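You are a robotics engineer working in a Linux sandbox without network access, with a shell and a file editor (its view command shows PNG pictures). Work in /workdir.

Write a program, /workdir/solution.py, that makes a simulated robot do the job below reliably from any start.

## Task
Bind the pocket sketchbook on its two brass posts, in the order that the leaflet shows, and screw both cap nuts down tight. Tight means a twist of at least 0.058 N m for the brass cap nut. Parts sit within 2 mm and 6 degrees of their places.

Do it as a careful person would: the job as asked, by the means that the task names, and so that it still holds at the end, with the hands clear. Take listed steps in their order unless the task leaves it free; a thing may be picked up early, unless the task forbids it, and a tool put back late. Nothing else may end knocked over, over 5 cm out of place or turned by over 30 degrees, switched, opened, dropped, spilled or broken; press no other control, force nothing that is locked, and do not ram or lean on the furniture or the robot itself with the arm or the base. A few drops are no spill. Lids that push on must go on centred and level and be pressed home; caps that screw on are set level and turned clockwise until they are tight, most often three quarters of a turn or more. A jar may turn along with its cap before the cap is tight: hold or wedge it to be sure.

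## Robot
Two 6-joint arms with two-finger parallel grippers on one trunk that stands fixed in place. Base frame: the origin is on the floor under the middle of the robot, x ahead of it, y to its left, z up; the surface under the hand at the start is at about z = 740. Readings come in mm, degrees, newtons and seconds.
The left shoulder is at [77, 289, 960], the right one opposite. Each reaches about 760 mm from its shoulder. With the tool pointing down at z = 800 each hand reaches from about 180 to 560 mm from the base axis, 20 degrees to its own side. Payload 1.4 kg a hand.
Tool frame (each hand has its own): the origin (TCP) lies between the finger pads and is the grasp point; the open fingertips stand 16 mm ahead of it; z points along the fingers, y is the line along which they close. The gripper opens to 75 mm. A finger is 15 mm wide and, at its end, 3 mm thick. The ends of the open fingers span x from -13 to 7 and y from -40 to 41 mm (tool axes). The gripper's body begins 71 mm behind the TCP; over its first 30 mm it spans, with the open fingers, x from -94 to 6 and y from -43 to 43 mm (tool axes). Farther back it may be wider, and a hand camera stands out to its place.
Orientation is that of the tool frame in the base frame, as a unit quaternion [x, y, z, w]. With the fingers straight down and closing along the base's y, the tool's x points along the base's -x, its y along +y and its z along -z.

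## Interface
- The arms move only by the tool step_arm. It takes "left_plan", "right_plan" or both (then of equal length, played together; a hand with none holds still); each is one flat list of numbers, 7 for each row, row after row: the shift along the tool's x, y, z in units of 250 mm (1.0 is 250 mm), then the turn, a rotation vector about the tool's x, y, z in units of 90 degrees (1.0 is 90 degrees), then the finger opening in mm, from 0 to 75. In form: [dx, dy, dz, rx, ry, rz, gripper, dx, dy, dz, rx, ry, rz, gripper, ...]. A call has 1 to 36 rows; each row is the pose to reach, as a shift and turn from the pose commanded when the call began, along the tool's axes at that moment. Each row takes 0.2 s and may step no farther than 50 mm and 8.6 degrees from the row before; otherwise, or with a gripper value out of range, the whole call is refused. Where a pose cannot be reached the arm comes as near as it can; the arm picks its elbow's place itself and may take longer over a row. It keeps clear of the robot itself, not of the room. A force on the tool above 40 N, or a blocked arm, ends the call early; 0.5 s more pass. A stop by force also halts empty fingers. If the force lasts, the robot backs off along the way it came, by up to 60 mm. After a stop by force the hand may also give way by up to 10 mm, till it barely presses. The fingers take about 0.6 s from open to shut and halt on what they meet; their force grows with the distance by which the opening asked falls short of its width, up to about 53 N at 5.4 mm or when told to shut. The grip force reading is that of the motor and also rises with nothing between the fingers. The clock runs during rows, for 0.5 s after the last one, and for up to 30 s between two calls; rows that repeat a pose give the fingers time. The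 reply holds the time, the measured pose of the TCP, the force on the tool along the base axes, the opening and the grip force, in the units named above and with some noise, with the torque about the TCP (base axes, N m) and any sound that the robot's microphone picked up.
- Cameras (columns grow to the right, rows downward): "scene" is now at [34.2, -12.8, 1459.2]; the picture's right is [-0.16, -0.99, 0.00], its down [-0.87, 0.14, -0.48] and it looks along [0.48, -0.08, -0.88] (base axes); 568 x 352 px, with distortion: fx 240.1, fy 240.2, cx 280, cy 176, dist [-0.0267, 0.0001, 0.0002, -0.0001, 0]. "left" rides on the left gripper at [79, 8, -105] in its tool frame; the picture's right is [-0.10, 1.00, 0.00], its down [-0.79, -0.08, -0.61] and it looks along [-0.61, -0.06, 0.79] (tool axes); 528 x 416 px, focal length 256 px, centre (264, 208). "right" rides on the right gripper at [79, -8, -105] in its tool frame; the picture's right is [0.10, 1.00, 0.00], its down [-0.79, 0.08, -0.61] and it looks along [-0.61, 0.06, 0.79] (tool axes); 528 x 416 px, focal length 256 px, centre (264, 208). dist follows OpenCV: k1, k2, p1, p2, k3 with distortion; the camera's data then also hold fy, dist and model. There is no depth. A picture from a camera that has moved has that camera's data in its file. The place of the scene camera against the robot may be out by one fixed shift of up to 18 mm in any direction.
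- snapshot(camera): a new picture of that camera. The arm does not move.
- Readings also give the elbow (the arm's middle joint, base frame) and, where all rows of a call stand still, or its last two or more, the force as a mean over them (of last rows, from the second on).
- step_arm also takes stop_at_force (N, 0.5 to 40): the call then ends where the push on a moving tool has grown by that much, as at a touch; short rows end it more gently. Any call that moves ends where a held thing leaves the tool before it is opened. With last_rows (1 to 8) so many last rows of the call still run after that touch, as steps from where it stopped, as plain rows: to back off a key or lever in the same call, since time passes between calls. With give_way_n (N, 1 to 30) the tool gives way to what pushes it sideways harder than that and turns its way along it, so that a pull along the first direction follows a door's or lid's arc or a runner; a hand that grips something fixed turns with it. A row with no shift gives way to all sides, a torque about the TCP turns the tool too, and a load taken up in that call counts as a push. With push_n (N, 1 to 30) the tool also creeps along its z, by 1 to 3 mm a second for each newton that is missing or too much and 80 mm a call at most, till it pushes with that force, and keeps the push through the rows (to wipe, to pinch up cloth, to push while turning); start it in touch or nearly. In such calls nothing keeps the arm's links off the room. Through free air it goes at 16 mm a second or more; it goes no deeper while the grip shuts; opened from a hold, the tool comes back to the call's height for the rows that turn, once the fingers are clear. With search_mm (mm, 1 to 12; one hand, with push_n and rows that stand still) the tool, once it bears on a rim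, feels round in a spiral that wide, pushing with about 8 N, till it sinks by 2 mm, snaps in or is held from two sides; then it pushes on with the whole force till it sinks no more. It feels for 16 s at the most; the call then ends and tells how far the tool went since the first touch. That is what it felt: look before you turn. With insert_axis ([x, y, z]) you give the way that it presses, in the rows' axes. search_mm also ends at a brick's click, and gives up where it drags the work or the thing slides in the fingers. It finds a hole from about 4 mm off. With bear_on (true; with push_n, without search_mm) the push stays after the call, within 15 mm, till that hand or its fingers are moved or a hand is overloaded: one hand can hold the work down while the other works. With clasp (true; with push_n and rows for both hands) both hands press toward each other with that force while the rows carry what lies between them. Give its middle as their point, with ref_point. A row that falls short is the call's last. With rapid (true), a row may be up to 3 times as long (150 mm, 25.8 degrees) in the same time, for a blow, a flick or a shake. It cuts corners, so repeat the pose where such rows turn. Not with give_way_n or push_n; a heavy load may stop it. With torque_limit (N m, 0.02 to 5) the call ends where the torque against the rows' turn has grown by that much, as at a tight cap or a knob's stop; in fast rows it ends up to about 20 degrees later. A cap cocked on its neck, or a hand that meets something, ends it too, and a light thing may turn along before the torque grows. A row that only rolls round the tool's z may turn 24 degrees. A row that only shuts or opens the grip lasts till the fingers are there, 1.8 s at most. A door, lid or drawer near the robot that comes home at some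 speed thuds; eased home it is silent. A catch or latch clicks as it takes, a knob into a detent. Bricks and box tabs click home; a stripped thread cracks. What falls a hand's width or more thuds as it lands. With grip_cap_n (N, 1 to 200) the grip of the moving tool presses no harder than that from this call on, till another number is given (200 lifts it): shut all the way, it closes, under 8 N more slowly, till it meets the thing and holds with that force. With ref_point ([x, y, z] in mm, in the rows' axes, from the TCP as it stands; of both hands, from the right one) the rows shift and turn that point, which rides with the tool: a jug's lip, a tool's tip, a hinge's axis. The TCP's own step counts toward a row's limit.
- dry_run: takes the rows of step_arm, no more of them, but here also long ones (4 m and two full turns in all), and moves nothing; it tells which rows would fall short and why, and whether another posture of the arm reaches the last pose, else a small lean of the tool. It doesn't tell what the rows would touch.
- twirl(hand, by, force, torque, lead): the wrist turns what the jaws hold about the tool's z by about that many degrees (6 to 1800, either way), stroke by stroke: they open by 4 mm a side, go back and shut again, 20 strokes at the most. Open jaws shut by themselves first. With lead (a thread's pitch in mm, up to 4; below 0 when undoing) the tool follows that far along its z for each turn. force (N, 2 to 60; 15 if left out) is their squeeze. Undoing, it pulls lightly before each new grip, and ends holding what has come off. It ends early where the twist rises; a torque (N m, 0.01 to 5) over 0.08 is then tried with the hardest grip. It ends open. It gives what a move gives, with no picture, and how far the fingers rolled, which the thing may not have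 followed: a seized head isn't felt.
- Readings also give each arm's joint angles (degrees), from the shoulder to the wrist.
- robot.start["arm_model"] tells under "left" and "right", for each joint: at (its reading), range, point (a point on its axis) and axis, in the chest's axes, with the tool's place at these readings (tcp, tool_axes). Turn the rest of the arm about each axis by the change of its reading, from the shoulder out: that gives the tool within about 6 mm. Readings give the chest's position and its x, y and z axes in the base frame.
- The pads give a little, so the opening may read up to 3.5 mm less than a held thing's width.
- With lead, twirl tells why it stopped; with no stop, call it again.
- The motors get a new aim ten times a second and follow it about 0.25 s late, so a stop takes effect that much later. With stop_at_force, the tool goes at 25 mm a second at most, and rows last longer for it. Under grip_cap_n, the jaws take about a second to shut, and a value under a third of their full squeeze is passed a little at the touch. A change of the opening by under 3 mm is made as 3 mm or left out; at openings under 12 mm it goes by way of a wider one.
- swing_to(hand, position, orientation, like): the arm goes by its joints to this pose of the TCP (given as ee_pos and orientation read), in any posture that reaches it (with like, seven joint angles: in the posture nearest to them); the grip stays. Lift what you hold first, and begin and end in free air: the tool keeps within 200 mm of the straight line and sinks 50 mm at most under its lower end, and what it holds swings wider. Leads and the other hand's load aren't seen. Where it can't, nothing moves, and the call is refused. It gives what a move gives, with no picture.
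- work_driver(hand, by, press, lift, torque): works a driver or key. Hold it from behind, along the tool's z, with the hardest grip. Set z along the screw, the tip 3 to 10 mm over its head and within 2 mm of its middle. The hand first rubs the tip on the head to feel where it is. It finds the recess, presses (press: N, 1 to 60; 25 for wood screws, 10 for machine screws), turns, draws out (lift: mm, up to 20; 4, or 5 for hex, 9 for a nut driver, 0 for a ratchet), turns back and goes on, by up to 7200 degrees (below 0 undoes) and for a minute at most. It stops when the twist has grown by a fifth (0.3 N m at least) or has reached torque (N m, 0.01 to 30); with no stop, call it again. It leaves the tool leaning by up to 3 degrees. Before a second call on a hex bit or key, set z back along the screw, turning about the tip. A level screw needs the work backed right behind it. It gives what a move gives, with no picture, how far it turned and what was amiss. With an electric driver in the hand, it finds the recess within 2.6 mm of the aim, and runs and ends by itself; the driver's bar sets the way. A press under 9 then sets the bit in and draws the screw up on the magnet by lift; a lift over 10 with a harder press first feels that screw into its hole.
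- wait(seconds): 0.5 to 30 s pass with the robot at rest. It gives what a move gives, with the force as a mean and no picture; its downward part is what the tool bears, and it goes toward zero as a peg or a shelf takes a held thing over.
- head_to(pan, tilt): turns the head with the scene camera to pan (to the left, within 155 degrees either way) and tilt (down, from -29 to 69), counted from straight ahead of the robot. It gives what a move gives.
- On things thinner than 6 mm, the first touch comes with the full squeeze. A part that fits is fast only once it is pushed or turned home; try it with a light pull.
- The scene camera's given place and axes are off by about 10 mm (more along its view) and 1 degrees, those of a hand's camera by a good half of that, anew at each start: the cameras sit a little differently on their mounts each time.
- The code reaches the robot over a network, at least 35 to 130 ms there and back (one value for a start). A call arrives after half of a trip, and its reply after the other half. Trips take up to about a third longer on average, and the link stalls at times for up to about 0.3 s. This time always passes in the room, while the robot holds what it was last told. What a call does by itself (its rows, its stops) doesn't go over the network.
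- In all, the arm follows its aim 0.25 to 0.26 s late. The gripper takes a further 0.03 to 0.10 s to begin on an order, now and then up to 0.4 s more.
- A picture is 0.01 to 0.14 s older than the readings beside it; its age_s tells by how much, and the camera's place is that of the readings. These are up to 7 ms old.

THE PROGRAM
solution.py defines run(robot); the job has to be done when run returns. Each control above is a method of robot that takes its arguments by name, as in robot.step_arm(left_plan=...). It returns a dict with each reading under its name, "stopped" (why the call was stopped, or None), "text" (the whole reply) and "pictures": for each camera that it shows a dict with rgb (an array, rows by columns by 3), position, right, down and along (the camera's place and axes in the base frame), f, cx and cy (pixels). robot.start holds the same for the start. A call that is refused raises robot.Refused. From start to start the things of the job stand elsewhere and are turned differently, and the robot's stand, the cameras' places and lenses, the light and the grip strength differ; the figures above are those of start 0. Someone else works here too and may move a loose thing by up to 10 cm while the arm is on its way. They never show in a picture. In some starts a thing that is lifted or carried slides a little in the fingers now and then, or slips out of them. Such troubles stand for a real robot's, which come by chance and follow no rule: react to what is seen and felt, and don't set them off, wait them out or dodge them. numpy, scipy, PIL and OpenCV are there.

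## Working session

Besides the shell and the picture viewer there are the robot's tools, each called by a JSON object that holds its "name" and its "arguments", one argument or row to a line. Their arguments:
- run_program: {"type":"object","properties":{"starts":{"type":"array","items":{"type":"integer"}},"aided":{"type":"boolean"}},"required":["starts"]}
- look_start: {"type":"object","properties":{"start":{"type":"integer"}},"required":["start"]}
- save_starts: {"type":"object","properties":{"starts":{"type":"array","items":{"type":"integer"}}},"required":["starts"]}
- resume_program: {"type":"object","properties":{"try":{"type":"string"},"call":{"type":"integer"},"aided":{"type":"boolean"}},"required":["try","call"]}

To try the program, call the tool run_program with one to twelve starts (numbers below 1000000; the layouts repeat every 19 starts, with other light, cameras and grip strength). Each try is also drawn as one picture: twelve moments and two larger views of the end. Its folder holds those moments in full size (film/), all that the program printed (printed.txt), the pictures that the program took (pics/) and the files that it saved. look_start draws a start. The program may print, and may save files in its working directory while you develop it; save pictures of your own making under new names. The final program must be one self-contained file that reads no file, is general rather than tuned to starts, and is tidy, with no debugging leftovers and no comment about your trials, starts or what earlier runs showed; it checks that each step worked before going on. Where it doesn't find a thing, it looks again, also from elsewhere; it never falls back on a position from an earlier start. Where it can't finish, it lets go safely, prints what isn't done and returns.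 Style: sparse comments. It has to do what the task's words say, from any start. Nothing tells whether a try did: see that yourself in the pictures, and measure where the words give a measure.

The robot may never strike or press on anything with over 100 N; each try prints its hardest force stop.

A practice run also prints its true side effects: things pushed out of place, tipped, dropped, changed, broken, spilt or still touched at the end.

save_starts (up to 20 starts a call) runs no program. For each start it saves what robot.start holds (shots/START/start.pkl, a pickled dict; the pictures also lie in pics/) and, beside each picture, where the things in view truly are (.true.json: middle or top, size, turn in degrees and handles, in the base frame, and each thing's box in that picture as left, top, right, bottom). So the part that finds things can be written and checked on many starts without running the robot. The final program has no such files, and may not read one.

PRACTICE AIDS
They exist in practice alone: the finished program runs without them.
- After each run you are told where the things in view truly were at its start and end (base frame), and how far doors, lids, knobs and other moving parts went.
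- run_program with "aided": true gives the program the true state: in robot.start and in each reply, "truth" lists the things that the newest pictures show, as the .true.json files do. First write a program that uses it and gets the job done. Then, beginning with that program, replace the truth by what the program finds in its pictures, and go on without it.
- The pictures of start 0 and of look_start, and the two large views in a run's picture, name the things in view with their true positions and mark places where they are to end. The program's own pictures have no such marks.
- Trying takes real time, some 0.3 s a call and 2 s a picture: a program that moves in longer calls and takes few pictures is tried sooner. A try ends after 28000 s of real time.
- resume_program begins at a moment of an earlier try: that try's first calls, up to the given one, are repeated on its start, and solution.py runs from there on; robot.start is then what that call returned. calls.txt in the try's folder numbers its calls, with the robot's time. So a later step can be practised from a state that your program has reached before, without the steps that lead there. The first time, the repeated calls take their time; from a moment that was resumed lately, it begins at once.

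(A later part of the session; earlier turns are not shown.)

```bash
        pivot, arm.load = apply(arm.pose() @ arm.eye @ arm.held, (0, 0, 0)), None
        self.twist_about(arm, pivot, first - last, 1)
        self.run_down(arm, side, self.turn_back(arm, side, self.table.book(), first))

    @staticmethod
    def twist_about(arm, pivot, angle, parts):
        """Turn the gripped nut clockwise, pressing a little; gives the twist at which it will go no farther, if any."""
        start = shift(*-pivot) @ shift(z=-1.5) @ arm.pose()
        for a, b in zip(np.arange(parts) * angle / parts, np.arange(1, parts + 1) * angle / parts):
            arm.follow([shift(*pivot) @ turn(z=-c) @ start for c in np.linspace(a, b, int((b - a) / 6.5) + 2)])
            twists = [arm.read('torque')[2]]
            while len(twists) < 5 and parts > 1 and np.mean(twists) > TIGHT_TWIST - .03:
                arm.link.call('wait', seconds=.5)
                twists.append(arm.read('torque')[2])
            LOG('  twist', np.array(twists), (arm.joints(arm.aim) - arm.joints(arm.reading()))[5], arm.read('wrist_force'), twist(inv(shift(*pivot) @ turn(z=-b) @ start) @ arm.pose())[:3])  # dev
            if len(twists) == 5 and np.mean(twists) > TIGHT_TWIST:
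                return np.mean(twists)
        return None

    def turn_back(self, arm, side, book, heading):
        """Open the fingers a little and turn them back round the nut; gives the book's pose seen from there."""
        arm.fingers(STROKE_OPENING)
        here = arm.pose()
        now = wrap(yaw_of(here) + 180 - yaw_of(book))
        book = shift(*(here - post_grip(book, side, now))[:2, 3] * (arm.load is None and 0)) @ book
        arm.follow([post_grip(book, side, h) for h in np.linspace(now, heading, int(abs(heading - now) / 6.5) + 3)], True)
        return self.find_book(arm, *self.look_at_book(arm), 10)

    def take_hold(self, arm, side, book, force):
        """Shut the fingers on the nut between them; gives a point of its axis."""
        for _ in range(3):
            x, y, z = apply(inv(arm.pose()), apply(book, (0, side * POST_Y, 0)))
            LOG('  post in tool', x, y, z)  # dev
            if abs(x) < 2.5 and abs(y) < 2.5 and abs(z - 19) < 2.5:
                break
            arm.stroke(post_grip(book, side, wrap(yaw_of(arm.pose()) + 180 - yaw_of(book))), .4)
            book = self.find_book(arm, *self.look_at_book(arm), 10)
        if abs(arm.fingers(0., force) - NUT.width) > 3:
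            del self.table.turns[side]
            raise Trouble('the nut is not on its post')
        return apply(arm.pose(), (x, 0, NUT_DEPTH))

    def straddle(self, arm, side, first, last):
        """Come down with open fingers round the nut on a post; gives the book's pose."""
        arm.grip = STROKE_OPENING
        book = self.approach(arm, side, first, last)
        for height in (22, 0):
            arm.stroke(shift(z=height) @ post_grip(book, side, first), .4)
            book = self.find_book(arm, *self.look_at_book(arm), 10)
        return book

    def run_down(self, arm, side, book):
        table = self.table
        while table.turns[side] < RUN_DOWN:
            _, first, last = self.window(arm, book, side)
            angle = min(wrap(yaw_of(arm.pose()) + 180 - yaw_of(book)) - last, 115)
            if angle < 20:
                raise Trouble('there is no room to turn the nut')
            self.twist_about(arm, self.take_hold(arm, side, book, NUT_FORCE), angle, 1)
            table.turns[side] += angle
            before, book = book, self.turn_back(arm, side, book, first)
            LOG('turns', side, table.turns[side], book[:3, 3], yaw_of(book), TRUTH(self))  # dev
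            if wrap(yaw_of(before) - yaw_of(book)) > 6:
                table.turns[side] = RUN_DOWN
        self.rise(arm)

    def roles(self, W):
        """For the book at this pose: (badness, the arm that turns, its headings). The other clamps the far end."""
        book = levelled(W, self.table.height())
        arm = self.arms[int(yaw_of(book) > 0)]
        headings = range(80, 151, 10) if arm.sign > 0 else range(-150, -79, 10)
        if abs(abs(yaw_of(book)) - 95) > 40:
            return 99, arm, headings
        rooms = [arm.access(post_grip(book, side, h)) for side in (1, -1) for h in (headings[0], headings[-1])]
        rooms.append(self.other(arm).access(book @ HOLD))
        return max(20 - min(rooms), 0) + norm((book - self.table.book())[:2, 3]) / 100, arm, headings

    def clamp(self, holder):
        """Square the layers and hold the book by its far end."""
        book, holder.grip = self.table.book(), 75.
        for back, radius in ((90, 30), (50, 8)):
            self.travel(holder, holder.reachable(book @ HOLD @ shift(z=-back)))
            book = self.see(holder, COVER, radius)
        holder.go(book @ HOLD @ shift(z=-12), 15, 3)
        holder.move(book @ HOLD, 4)
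        width = holder.fingers(0., HOLD_FORCE)
        LOG('clamp', width, twist(inv(book @ HOLD) @ holder.pose()), holder.read('wrist_force'))  # dev
        if abs(width - COVER.width + .5) > 2.5:
            raise Trouble('the layers could not be squared')
        holder.holding_down = True

    def tighten(self):
        """One step toward two tight nuts."""
        table = self.table
        badness, arm, headings = self.roles(table.places[BACK])
        if badness > 14:
            if not self.relocate(BACK, lambda W: self.roles(W)[0], 1):
                raise Trouble('there is no place to hold the book')
            return
        holder = self.other(arm)
        self.park(arm)
        self.clamp(holder)
        CKPT(self)  # dev
        for side in {1, -1} - table.tight:
            _, first, last = self.window(arm, table.book(), side, headings)
            book = self.straddle(arm, side, first, last)
            for _ in range(30):
                reached = self.twist_about(arm, self.take_hold(arm, side, book, TIGHT_FORCE), first - last, 5)
                book = self.turn_back(arm, side, book, first)
                LOG('turns', side, book[:3, 3], yaw_of(book), TRUTH(self))  # dev
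                if reached:
                    break
            else:
                raise Trouble('the nut does not get tight')
            height = self.nut_height(arm, side)
            print(f'A nut is down at {reached:.2f} N m, its middle {height:.1f} mm over the cover.')
            table.tight.add(side)
            self.rise(arm)
        self.park(arm)
        holder.holding_down = False
        self.let_go(holder)

    def nut_height(self, arm, side):
        view, hidden = self.look_at_book(arm)
        book = self.find_book(arm, view, hidden, 6)
        post = inv(view.pose) @ book @ shift(y=side * POST_Y)
        fits = [view.fit(post @ shift(z=z), nut_outline, 3, (.3, .3, 3, .3, .3, .1), plain=3) for z in (6, 8, 10)]
        M, found = max(fits, key=lambda f: share(f[1]))
        NOTE(view, 'nut', M=M, rows=nut_outline(M), found=found)  # dev
        LOG('nut height', share(found), (inv(post) @ M)[:3, 3])  # dev
        return (inv(post) @ M)[2, 3]

    def next_step(self):
        table = self.table
        half_way = [side for side, turned in table.turns.items() if turned < RUN_DOWN]
        if table.loose():
            self.stack_next()
        elif half_way:
            side = half_way[0]
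            arm = max(self.arms, key=lambda arm: self.window(arm, table.book(), side)[0])
            if self.within_reach(arm, [side]):
                self.run_down(arm, side, self.straddle(arm, side, *self.window(arm, table.book(), side)[1:]))
        elif len(table.turns) < 2:
            self.cap_next()
        else:
            self.tighten()

    def clear_hands(self):
        """Lay down what is held, let go, and take both arms out of the way."""
        for arm in sorted(self.arms, key=lambda arm: arm.holding_down):
            if arm.holds():
                self.rise(arm)
                if arm.load is NUT:
                    _, P, yaw = self.nut_places(arm, arm.pose()[:3, 3], 0)
                    self.put_nut(arm, P, yaw, 0, 0)
                else:
                    self.set_down(arm, self.table.places[arm.load])
            arm.load, arm.holding_down = None, False
            if arm.grip == 0:
                self.let_go(arm, min(arm.read('opening') + 14, 75.))
            self.park(arm)

    def missing(self):
        table = self.table
        return [f'the {plate.name} is not on the posts' for plate in table.loose()] + (
            [f'{2 - len(table.tight)} of the 2 nuts not tight'] if len(table.tight) < 2 else [])


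def run(robot):
    PATCH(robot)  # dev
    binder, troubles, lost = Binder(robot), 0, True
    if RESTORE(binder, (BACK, NUT) + ORDER): lost = False  # dev
    for _ in range(80):
        try:
            if lost:
                binder.clear_hands() if troubles else None
                binder.survey()
                lost = False
            CKPT(binder)  # dev
            if not binder.missing():
                break
            binder.next_step()
        except (Trouble, robot.Refused) as trouble:
            print(f'Starting over from a new look: {trouble}.')
            LOG('TROUBLE', trouble); TRACE()  # dev
            troubles, lost = troubles + 1, True
            if troubles > MAX_TROUBLES:
                break
        except Exception: SAVE(); raise  # dev
    SAVE()  # dev
    try:
        binder.clear_hands()
    except (Trouble, robot.Refused) as trouble:
        print(f'The hands could not be cleared: {trouble}.')
    print('Not done: ' + '; '.join(binder.missing()) + '.' if binder.missing() else 'The sketchbook is bound.')
E
python3 - <<'E'
s=open('p6_nuts.py').read()
s=s.replace("""        LOG('width', arm.fingers(0., NUT_FORCE))  # dev
        arm.fingers(0., NUT_FORCE) if arm.grip else None
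""","""        arm.fingers(0., NUT_FORCE)
        LOG('width', arm.read('opening'))  # dev
""")
s=s.replace("""        def badness(W):
            W = levelled(W, self.table.height())
            return 19 - max(self.window(arm, W, side)[0] for side in sides) if abs(yaw_of(W)) < 31 or W[2, 3] < 0 else 19

""","")
s=s.replace("        book = shift(*(here - post_grip(book, side, now))[:2, 3] * (arm.load is None and 0)) @ book\n","")
s=s.replace("        here = arm.pose()\n        now = wrap(yaw_of(here)","        now = wrap(yaw_of(arm.pose())")
s=s.replace("RUN_DOWN, TIGHT_TWIST = 4.5 * 360, .19","RUN_DOWN, TIGHT_TWIST, MAX_TROUBLES = 4.5 * 360, .19, 2")
open('p6_nuts.py','w').write(s)
s=open('p5_binder.py').read()
s=s.replace("""    def let_go(self, arm):
        arm.fingers(75.)
        arm.load = None
        arm.go(arm.pose() @ shift(z=-45), 10, 8)""","""    @staticmethod
    def let_go(arm, opening=75.):
        arm.fingers(opening)
        arm.load = None
        arm.go(arm.reachable(arm.pose() @ shift(z=-45)), 10, 8)""")
open('p5_binder.py','w').write(s)
s=open('devhooks.py').read()
s+='''
def TRUTH(job):
    return [(t['centre'],t['yaw'],t['tilt']) for t in job.link.now.get('truth',[]) if 'nut' in t['name'] and t['centre'][2]>770]
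def TRACE():
    import traceback
    LOG(' < '.join(f'{f.name}' for f in traceback.extract_tb(__import__('sys').exc_info()[2])[::-1]))
_b.TRUTH,_b.TRACE=TRUTH,TRACE
'''
s=s.replace("    vars(job.table).update(T);","    T['nuts']=[N[:3,3] if N.ndim==2 else N for N in T['nuts']]\n    vars(job.table).update(T);")
open('devhooks.py','w').write(s)
E
cd ..; python3 dev/build.py 015_start2@218; python3 -m pyflakes solution.py 2>/dev/null | head; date
```

```text
1769 lines
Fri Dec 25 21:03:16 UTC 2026
```

```bash
cd /workdir; ls; ls dev; wc -l dev/p*.py
```

```text
dev
pics
runs
shots
solution.py
start0
tmp
base0.py
build.py
cal0.py
col.py
devhooks.py
expA.py
fake.py
finger.py
kin.py
mont.py
old
p1_core.py
p2_plates.py
p3_arm.py
p4_table.py
p5_binder.py
p6_nuts.py
rec.py
t_axis.py
t_body.py
t_body2.py
t_coarse.py
t_nut.py
t_nutpics.py
t_plan.py
t_post.py
t_reach.py
t_spot.py
t_table.py
x_body.py
x_fric.py
x_nut1.py
x_nut2.py
x_nut3.py
x_nut4.py
x_nut5.py
x_nut6.py
x_nut7.py
x_nut8.py
x_nutpics.py
x_stack.py
x_survey.py
x_thread.py
  226 dev/p1_core.py
  286 dev/p2_plates.py
  270 dev/p3_arm.py
  161 dev/p4_table.py
  374 dev/p5_binder.py
  395 dev/p6_nuts.py
 1712 total
```

```bash
cd /workdir; cat dev/p6_nuts.py
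```

```text
from p5_binder import *  # dev
# ---------------------------------------------------------------- the nuts

NUT_DEPTH, NUT_FORCE, TIGHT_FORCE, HOLD_FORCE, STROKE_OPENING = 11., 20., 45., 25., 26.
RUN_DOWN, TIGHT_TWIST, MAX_TROUBLES = 4.5 * 360, .19, 2
LEANS = (-34, -26, -16, -8, 0, 8, 16, 24, 32)
HOLD = hand_pose(138, 0, tip_drop(30) - sum(plate.thick for plate in (BACK,) + ORDER), 180, 30)
# Fingertips, then the other low points of the hand.
TIPS = np.array([(x, y, z) for x, z in ((5.6, 16), (-6.8, 14.1), (-14, 6)) for y in (-20, -12, 12, 20)])
BULK = np.array([(x, y, z) for x, z in ((-50, -36), (-94, -71), (-96, -150), (96, -92), (7, -45)) for y in (-45, 0, 45)])


def nut_grip(X, yaw, lean=0):
    return hand_pose(*X, yaw, lean) @ shift(z=-NUT_DEPTH)


def post_grip(book, side, heading):
    """Tool pose round the nut on a post, with the fingertips just over the cover."""
    return levelled(book) @ hand_pose(0, side * POST_Y, 19, heading)


def intrusion(relief, M, points):
    P = apply(M, points)
    return np.maximum(under(relief, P) - P[:, 2], 0)


class Binder(Stacker):
    def sight(self, arm, X, radius):
        """The loose nut that shows best near a place, or None."""
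        view = arm.look()
        view.hidden = self.hide_nuts(view, inv(view.pose) @ self.table.book(), view.hidden)
        spots = [view.on_level(view.project(P), X[2]) for _, P in brass_spots(view)[:6] if norm((P - X)[:2]) < radius]
        best = min((Sighting(view, P) for P in [X] + spots), key=lambda s: s.misfit.min() + norm(s.X - X) / 150)
        NOTE(view, 'nut', M=inv(view.pose) @ frame(rot(np.degrees(np.cross(UP, AXES[best.misfit.argmin()])) * 1.2), best.X), rows=NUT_SHAPE[36:72:3])  # dev
        LOG('sight', best.misfit.min(), best.misfit[0], best.X, norm(best.X - X), len(spots))  # dev
        return best if best.misfit.min() < 3 else None

    def inspect(self, X):
        """Look at a loose nut from three sides: its middle and the way to its closed end, or None."""
        sightings = []
        for roll in (0, -60, 60) * 2:
            arm = min(self.arms, key=lambda arm: norm(X - arm.base))
            arm.grip = 75.
            self.travel(arm, arm.reachable(nut_grip(X, arm.azimuth(X) + roll) @ shift(z=-50)), 8)
            seen = self.sight(arm, X, 130)
            if seen:
                sightings = [s for s in sightings if norm(np.cross(seen.X - s.X, s.ray)) < 12] + [seen]
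                X = seen.X
            elif roll and not sightings:
                return None
            if len(sightings) >= 3:
                break
        if len(sightings) < 2:
            return None
        across = [np.eye(3) - np.outer(s.ray, s.ray) for s in sightings]
        X = np.linalg.solve(sum(across) + .02 * np.eye(3), sum(A @ s.X for A, s in zip(across, sightings)) + .02 * X)
        misfit = np.mean([s.misfit for s in sightings], 0)
        axis = AXES[np.argmin(misfit + .4 * ((AXES[:, 2] > .05) & (AXES[:, 2] < 1)))]
        closed = sum(s.closed_end(axis) for s in sightings)
        LOG('inspect', X, axis, misfit.min(), misfit[0], closed, self.table.floor(X))  # dev
        return (X, axis if closed >= 0 else -axis) if misfit.min() < 2.8 else None

    def nut_grips(self, X, axis):
        """The workable grips on a loose nut: (cost, arm, yaw, lean, the nut's pitch toward the camera)."""
        relief = self.table.relief(X)[0]
        soft, wide = cv2.GaussianBlur(relief, (0, 0), 1.5), grown(relief, 8)
        out = []
        for yaw in range(-180, 180, 10):
            ahead, aside, up = rot((0, 0, -yaw)) @ axis
            for lean in LEANS if abs(aside) < .28 else ():
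                G = nut_grip(X, yaw, lean)
                crowding = under(soft, apply(G, TIPS)).mean() - TABLE + intrusion(wide + 4, G, BULK).max()
                for arm in self.arms:
                    room = arm.access(G)
                    if room > 2:
                        cost = crowding + 4 * abs(aside) + 3 * ramp(room, 14, 2) + abs(arm.joints(G)[5]) / 100
                        out.append((cost, arm, yaw, lean, np.degrees(np.arctan2(-ahead, up))))
        return sorted(out, key=lambda g: g[0])

    def nut_places(self, arm, X, lean):
        """The best flat, free and handy place to let go of a nut with this lean: (cost, point, yaw)."""
        relief, known = self.table.relief(X)
        high, low, wide = grown(relief, 28), -grown(-relief, 28), grown(relief, 8)
        points = np.array([(x, y, 0) for x in range(300, 540, 15) for y in range(-450, 451, 15)], float)
        points[:, 2] = under(high, points)
        points = points[(points[:, 2] <= BOARD) & (points[:, 2] == under(low, points)) & (under(-grown(-known.astype(np.float32), 30), points) > 0)]
        costs = abs(norm((points - arm.base)[:, :2]) - 340) / 40 + norm((points - X)[:, :2]) / 150
        for k in np.argsort(costs)[:150]:
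            for roll in (0, -30, 30, -60, 60):
                P, yaw = points[k] + 9.5 * UP, arm.azimuth(points[k]) + roll
                G = nut_grip(P, yaw, lean)
                if arm.access(G) > 6 and not intrusion(wide + 4, G, BULK).any():
                    return costs[k], points[k], yaw
        return np.inf, None, None

    def take_nut(self, arm, X, yaw, lean):
        arm.grip = 36.
        self.travel(arm, arm.reachable(nut_grip(X, yaw, lean) @ shift(z=-32)))
        for back in (15, 0, 0, 0):
            seen = self.sight(arm, X, 12)
            if not seen:
                return False
            X = seen.view.on_level(seen.view.project(seen.X), X[2])
            x, y, z = apply(inv(arm.pose()), X)
            LOG('  in tool', x, y, z, arm.read('wrist_force'))  # dev
            if abs(x) < 2 and abs(y) < 3.5 and z < NUT_DEPTH + 2:
                break
            arm.stroke(nut_grip(X, yaw, lean) @ shift(z=-back), .6)
        x, _, z = apply(inv(arm.pose()), X)
        arm.load, arm.held = NUT, inv(arm.eye) @ shift(x, 0, max(z, 10)) @ DOWN
        arm.fingers(0., NUT_FORCE)
        LOG('width', arm.read('opening'))  # dev
        if not arm.holds():
            raise Trouble('the fingers missed the nut')
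        arm.go(arm.reachable(shift(z=25) @ arm.pose()), 8, 8)
        return True

    def put_nut(self, arm, P, yaw, lean, pitch):
        """Let the nut down on the ground at P; it stands up by itself if it is nearer upright than lying."""
        a = np.radians(pitch)
        X = P + UP * max(NUT_R * abs(np.sin(a)) + NUT_WALL * abs(np.cos(a)), NUT_END * abs(np.sin(a)) + NUT_HALF * abs(np.cos(a)))
        goal = hand_pose(*X, yaw, lean) @ shift(*-(arm.eye @ arm.held)[:3, 3])
        self.travel(arm, arm.reachable(shift(z=22) @ goal))
        if not arm.holds():
            raise Trouble('the nut has slipped out')
        arm.stroke(shift(z=6) @ goal, .6)
        arm.plunge(shift(z=6) @ goal, 8)
        LOG('put', twist(inv(goal) @ arm.pose()), arm.read('wrist_force'))  # dev
        arm.fingers(26.)
        self.let_go(arm, 40.)
        self.table.nuts.insert(0, P + NUT_HALF * UP)

    def window(self, arm, book, side, headings=range(-170, 180, 10)):
        """The best run of headings, counted from the book's, for a stroke on a post: (merit, first, last)."""
        rooms = [arm.access(post_grip(book, side, h)) for h in headings]
        runs = [(j - i + min(*rooms[i:j + 1], 14) / 2 + 1.5 * (55 < abs(headings[j]) < 155), headings[j], headings[i])
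                for j in range(len(rooms)) for i in range(max(j - 11, 0), j - 2) if min(rooms[i:j + 1]) > 2]
        return max(runs, default=(0, 0, 0))

    def within_reach(self, arm, sides):
        """Move the book if this arm can turn a nut on none of these posts; gives True if it can as it lies."""
        if max(self.window(arm, self.table.book(), side)[0] for side in sides) > 9:
            return True
        if not self.relocate(BACK, self.book_badness, 1):
            raise Trouble('the posts cannot be reached')
        return False

    def cap_next(self):
        """One step toward setting a nut on a bare post."""
        table = self.table
        if not table.nuts:
            self.survey()
            if not table.nuts:
                raise Trouble('no loose nut was found')
        found = self.inspect(table.nuts.pop(0))
        if not found:
            return
        X, axis = found
        table.nuts = [X] + [P for P in table.nuts if norm((P - X)[:2]) > 45]
        grips = self.nut_grips(X, axis)
        if not grips:
            raise Trouble('the nut cannot be reached')
        direct = [g for g in grips if g[3] == 0 and g[0] < grips[0][0] + 4]
        if axis[2] > .97 and direct:
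            _, arm, yaw, _, _ = direct[0]
            bare = [side for side in (1, -1) if side not in table.turns]
            if self.within_reach(arm, bare):
                side = max(bare, key=lambda side: self.window(arm, table.book(), side)[0] + .1 * side * arm.sign)
                if self.take_nut(arm, X, yaw, 0):
                    del table.nuts[0]
                    self.set_on(arm, side)
            return
        places = {(arm, lean): self.nut_places(arm, X, lean) for arm in {g[1] for g in grips} for lean in LEANS}

        def badness(grip, lean):
            pitch = abs(wrap(grip[4] - grip[3] + lean))
            return grip[0] + places[grip[1], lean][0] + pitch / 8 + 8 * ramp(pitch, 35, 50) + (abs(grip[3]) + abs(lean)) / 40

        grip, after = min(((grip, lean) for grip in grips for lean in LEANS), key=lambda option: badness(*option))
        _, arm, yaw, lean, pitch = grip
        _, P, heading = places[arm, after]
        LOG('right', arm.side, yaw, lean, pitch, 'to', P, heading, after, badness(grip, after))  # dev
        if P is None:
            raise Trouble('there is no place to stand the nut up')
        if self.take_nut(arm, X, yaw, lean):
            del table.nuts[0]
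            self.put_nut(arm, P, heading, after, pitch - lean + after)

    def approach(self, arm, side, first, last):
        """Measure the book from above at both ends of a stroke."""
        for heading in (last, first):
            self.travel(arm, arm.reachable(shift(z=60) @ post_grip(self.table.book(), side, heading)))
            book = self.find_book(arm, *self.look_at_book(arm), 30, 1.5)
        return book

    def set_on(self, arm, side):
        """Set the held nut on a post and run it down, short of the cover."""
        _, first, last = self.window(arm, self.table.book(), side)
        self.approach(arm, side, first, last)
        self.lower(arm, flat(0, side * POST_Y, 0, first), 0, (0, 1.2, -1.2, 2.4, -2.4, 0), 1.5)
        CKPT(self)  # dev
        self.table.turns[side] = 0
        pivot, arm.load = apply(arm.pose() @ arm.eye @ arm.held, (0, 0, 0)), None
        self.twist_about(arm, pivot, first - last, 1)
        self.run_down(arm, side, self.turn_back(arm, side, self.table.book(), first))

    @staticmethod
    def twist_about(arm, pivot, angle, parts):
        """Turn the gripped nut clockwise, pressing a little; gives the twist at which it will go no farther, if any."""
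        start = shift(*-pivot) @ shift(z=-1.5) @ arm.pose()
        for a, b in zip(np.arange(parts) * angle / parts, np.arange(1, parts + 1) * angle / parts):
            arm.follow([shift(*pivot) @ turn(z=-c) @ start for c in np.linspace(a, b, int((b - a) / 6.5) + 2)])
            twists = [arm.read('torque')[2]]
            while len(twists) < 5 and parts > 1 and np.mean(twists) > TIGHT_TWIST - .03:
                arm.link.call('wait', seconds=.5)
                twists.append(arm.read('torque')[2])
            LOG('  twist', np.array(twists), (arm.joints(arm.aim) - arm.joints(arm.reading()))[5], arm.read('wrist_force'), twist(inv(shift(*pivot) @ turn(z=-b) @ start) @ arm.pose())[:3])  # dev
            if len(twists) == 5 and np.mean(twists) > TIGHT_TWIST:
                return np.mean(twists)
        return None

    def turn_back(self, arm, side, book, heading):
        """Open the fingers a little and turn them back round the nut; gives the book's pose seen from there."""
        arm.fingers(STROKE_OPENING)
        now = wrap(yaw_of(arm.pose()) + 180 - yaw_of(book))
        arm.follow([post_grip(book, side, h) for h in np.linspace(now, heading, int(abs(heading - now) / 6.5) + 3)], True)
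        return self.find_book(arm, *self.look_at_book(arm), 10)

    def take_hold(self, arm, side, book, force):
        """Shut the fingers on the nut between them; gives a point of its axis."""
        for _ in range(3):
            x, y, z = apply(inv(arm.pose()), apply(book, (0, side * POST_Y, 0)))
            LOG('  post in tool', x, y, z)  # dev
            if abs(x) < 2.5 and abs(y) < 2.5 and abs(z - 19) < 2.5:
                break
            arm.stroke(post_grip(book, side, wrap(yaw_of(arm.pose()) + 180 - yaw_of(book))), .4)
            book = self.find_book(arm, *self.look_at_book(arm), 10)
        if abs(arm.fingers(0., force) - NUT.width) > 3:
            del self.table.turns[side]
            raise Trouble('the nut is not on its post')
        return apply(arm.pose(), (x, 0, NUT_DEPTH))

    def straddle(self, arm, side, first, last):
        """Come down with open fingers round the nut on a post; gives the book's pose."""
        arm.grip = STROKE_OPENING
        book = self.approach(arm, side, first, last)
        for height in (22, 0):
            arm.stroke(shift(z=height) @ post_grip(book, side, first), .4)
            book = self.find_book(arm, *self.look_at_book(arm), 10)
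        return book

    def run_down(self, arm, side, book):
        table = self.table
        while table.turns[side] < RUN_DOWN:
            _, first, last = self.window(arm, book, side)
            angle = min(wrap(yaw_of(arm.pose()) + 180 - yaw_of(book)) - last, 115)
            if angle < 20:
                raise Trouble('there is no room to turn the nut')
            self.twist_about(arm, self.take_hold(arm, side, book, NUT_FORCE), angle, 1)
            table.turns[side] += angle
            before, book = book, self.turn_back(arm, side, book, first)
            LOG('turns', side, table.turns[side], book[:3, 3], yaw_of(book), TRUTH(self))  # dev
            if wrap(yaw_of(before) - yaw_of(book)) > 6:
                table.turns[side] = RUN_DOWN
        self.rise(arm)

    def roles(self, W):
        """For the book at this pose: (badness, the arm that turns, its headings). The other clamps the far end."""
        book = levelled(W, self.table.height())
        arm = self.arms[int(yaw_of(book) > 0)]
        headings = range(80, 151, 10) if arm.sign > 0 else range(-150, -79, 10)
        if abs(abs(yaw_of(book)) - 95) > 40:
            return 99, arm, headings
        rooms = [arm.access(post_grip(book, side, h)) for side in (1, -1) for h in (headings[0], headings[-1])]
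        rooms.append(self.other(arm).access(book @ HOLD))
        return max(20 - min(rooms), 0) + norm((book - self.table.book())[:2, 3]) / 100, arm, headings

    def clamp(self, holder):
        """Square the layers and hold the book by its far end."""
        book, holder.grip = self.table.book(), 75.
        for back, radius in ((90, 30), (50, 8)):
            self.travel(holder, holder.reachable(book @ HOLD @ shift(z=-back)))
            book = self.see(holder, COVER, radius)
        holder.go(book @ HOLD @ shift(z=-12), 15, 3)
        holder.move(book @ HOLD, 4)
        width = holder.fingers(0., HOLD_FORCE)
        LOG('clamp', width, twist(inv(book @ HOLD) @ holder.pose()), holder.read('wrist_force'))  # dev
        if abs(width - COVER.width + .5) > 2.5:
            raise Trouble('the layers could not be squared')
        holder.holding_down = True

    def tighten(self):
        """One step toward two tight nuts."""
        table = self.table
        badness, arm, headings = self.roles(table.places[BACK])
        if badness > 14:
            if not self.relocate(BACK, lambda W: self.roles(W)[0], 1):
                raise Trouble('there is no place to hold the book')
            return
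        holder = self.other(arm)
        self.park(arm)
        self.clamp(holder)
        CKPT(self)  # dev
        for side in {1, -1} - table.tight:
            _, first, last = self.window(arm, table.book(), side, headings)
            book = self.straddle(arm, side, first, last)
            for _ in range(30):
                reached = self.twist_about(arm, self.take_hold(arm, side, book, TIGHT_FORCE), first - last, 5)
                book = self.turn_back(arm, side, book, first)
                LOG('turns', side, book[:3, 3], yaw_of(book), TRUTH(self))  # dev
                if reached:
                    break
            else:
                raise Trouble('the nut does not get tight')
            height = self.nut_height(arm, side)
            print(f'A nut is down at {reached:.2f} N m, its middle {height:.1f} mm over the cover.')
            table.tight.add(side)
            self.rise(arm)
        self.park(arm)
        holder.holding_down = False
        self.let_go(holder)

    def nut_height(self, arm, side):
        view, hidden = self.look_at_book(arm)
        book = self.find_book(arm, view, hidden, 6)
        post = inv(view.pose) @ book @ shift(y=side * POST_Y)
        fits = [view.fit(post @ shift(z=z), nut_outline, 3, (.3, .3, 3, .3, .3, .1), plain=3) for z in (6, 8, 10)]
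        M, found = max(fits, key=lambda f: share(f[1]))
        NOTE(view, 'nut', M=M, rows=nut_outline(M), found=found)  # dev
        LOG('nut height', share(found), (inv(post) @ M)[:3, 3])  # dev
        return (inv(post) @ M)[2, 3]

    def next_step(self):
        table = self.table
        half_way = [side for side, turned in table.turns.items() if turned < RUN_DOWN]
        if table.loose():
            self.stack_next()
        elif half_way:
            side = half_way[0]
            arm = max(self.arms, key=lambda arm: self.window(arm, table.book(), side)[0])
            if self.within_reach(arm, [side]):
                self.run_down(arm, side, self.straddle(arm, side, *self.window(arm, table.book(), side)[1:]))
        elif len(table.turns) < 2:
            self.cap_next()
        else:
            self.tighten()

    def clear_hands(self):
        """Lay down what is held, let go, and take both arms out of the way."""
        for arm in sorted(self.arms, key=lambda arm: arm.holding_down):
            if arm.holds():
                self.rise(arm)
                if arm.load is NUT:
                    _, P, yaw = self.nut_places(arm, arm.pose()[:3, 3], 0)
                    self.put_nut(arm, P, yaw, 0, 0)
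                else:
                    self.set_down(arm, self.table.places[arm.load])
            arm.load, arm.holding_down = None, False
            if arm.grip == 0:
                self.let_go(arm, min(arm.read('opening') + 14, 75.))
            self.park(arm)

    def missing(self):
        table = self.table
        return [f'the {plate.name} is not on the posts' for plate in table.loose()] + (
            [f'{2 - len(table.tight)} of the 2 nuts not tight'] if len(table.tight) < 2 else [])


def run(robot):
    PATCH(robot)  # dev
    binder, troubles, lost = Binder(robot), 0, True
    if RESTORE(binder, (BACK, NUT) + ORDER): lost = False  # dev
    for _ in range(80):
        try:
            if lost:
                binder.clear_hands() if troubles else None
                binder.survey()
                lost = False
            CKPT(binder)  # dev
            if not binder.missing():
                break
            binder.next_step()
        except (Trouble, robot.Refused) as trouble:
            print(f'Starting over from a new look: {trouble}.')
            LOG('TROUBLE', trouble); TRACE()  # dev
            troubles, lost = troubles + 1, True
            if troubles > MAX_TROUBLES:
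                break
        except Exception: SAVE(); raise  # dev
    SAVE()  # dev
    try:
        binder.clear_hands()
    except (Trouble, robot.Refused) as trouble:
        print(f'The hands could not be cleared: {trouble}.')
    print('Not done: ' + '; '.join(binder.missing()) + '.' if binder.missing() else 'The sketchbook is bound.')
```

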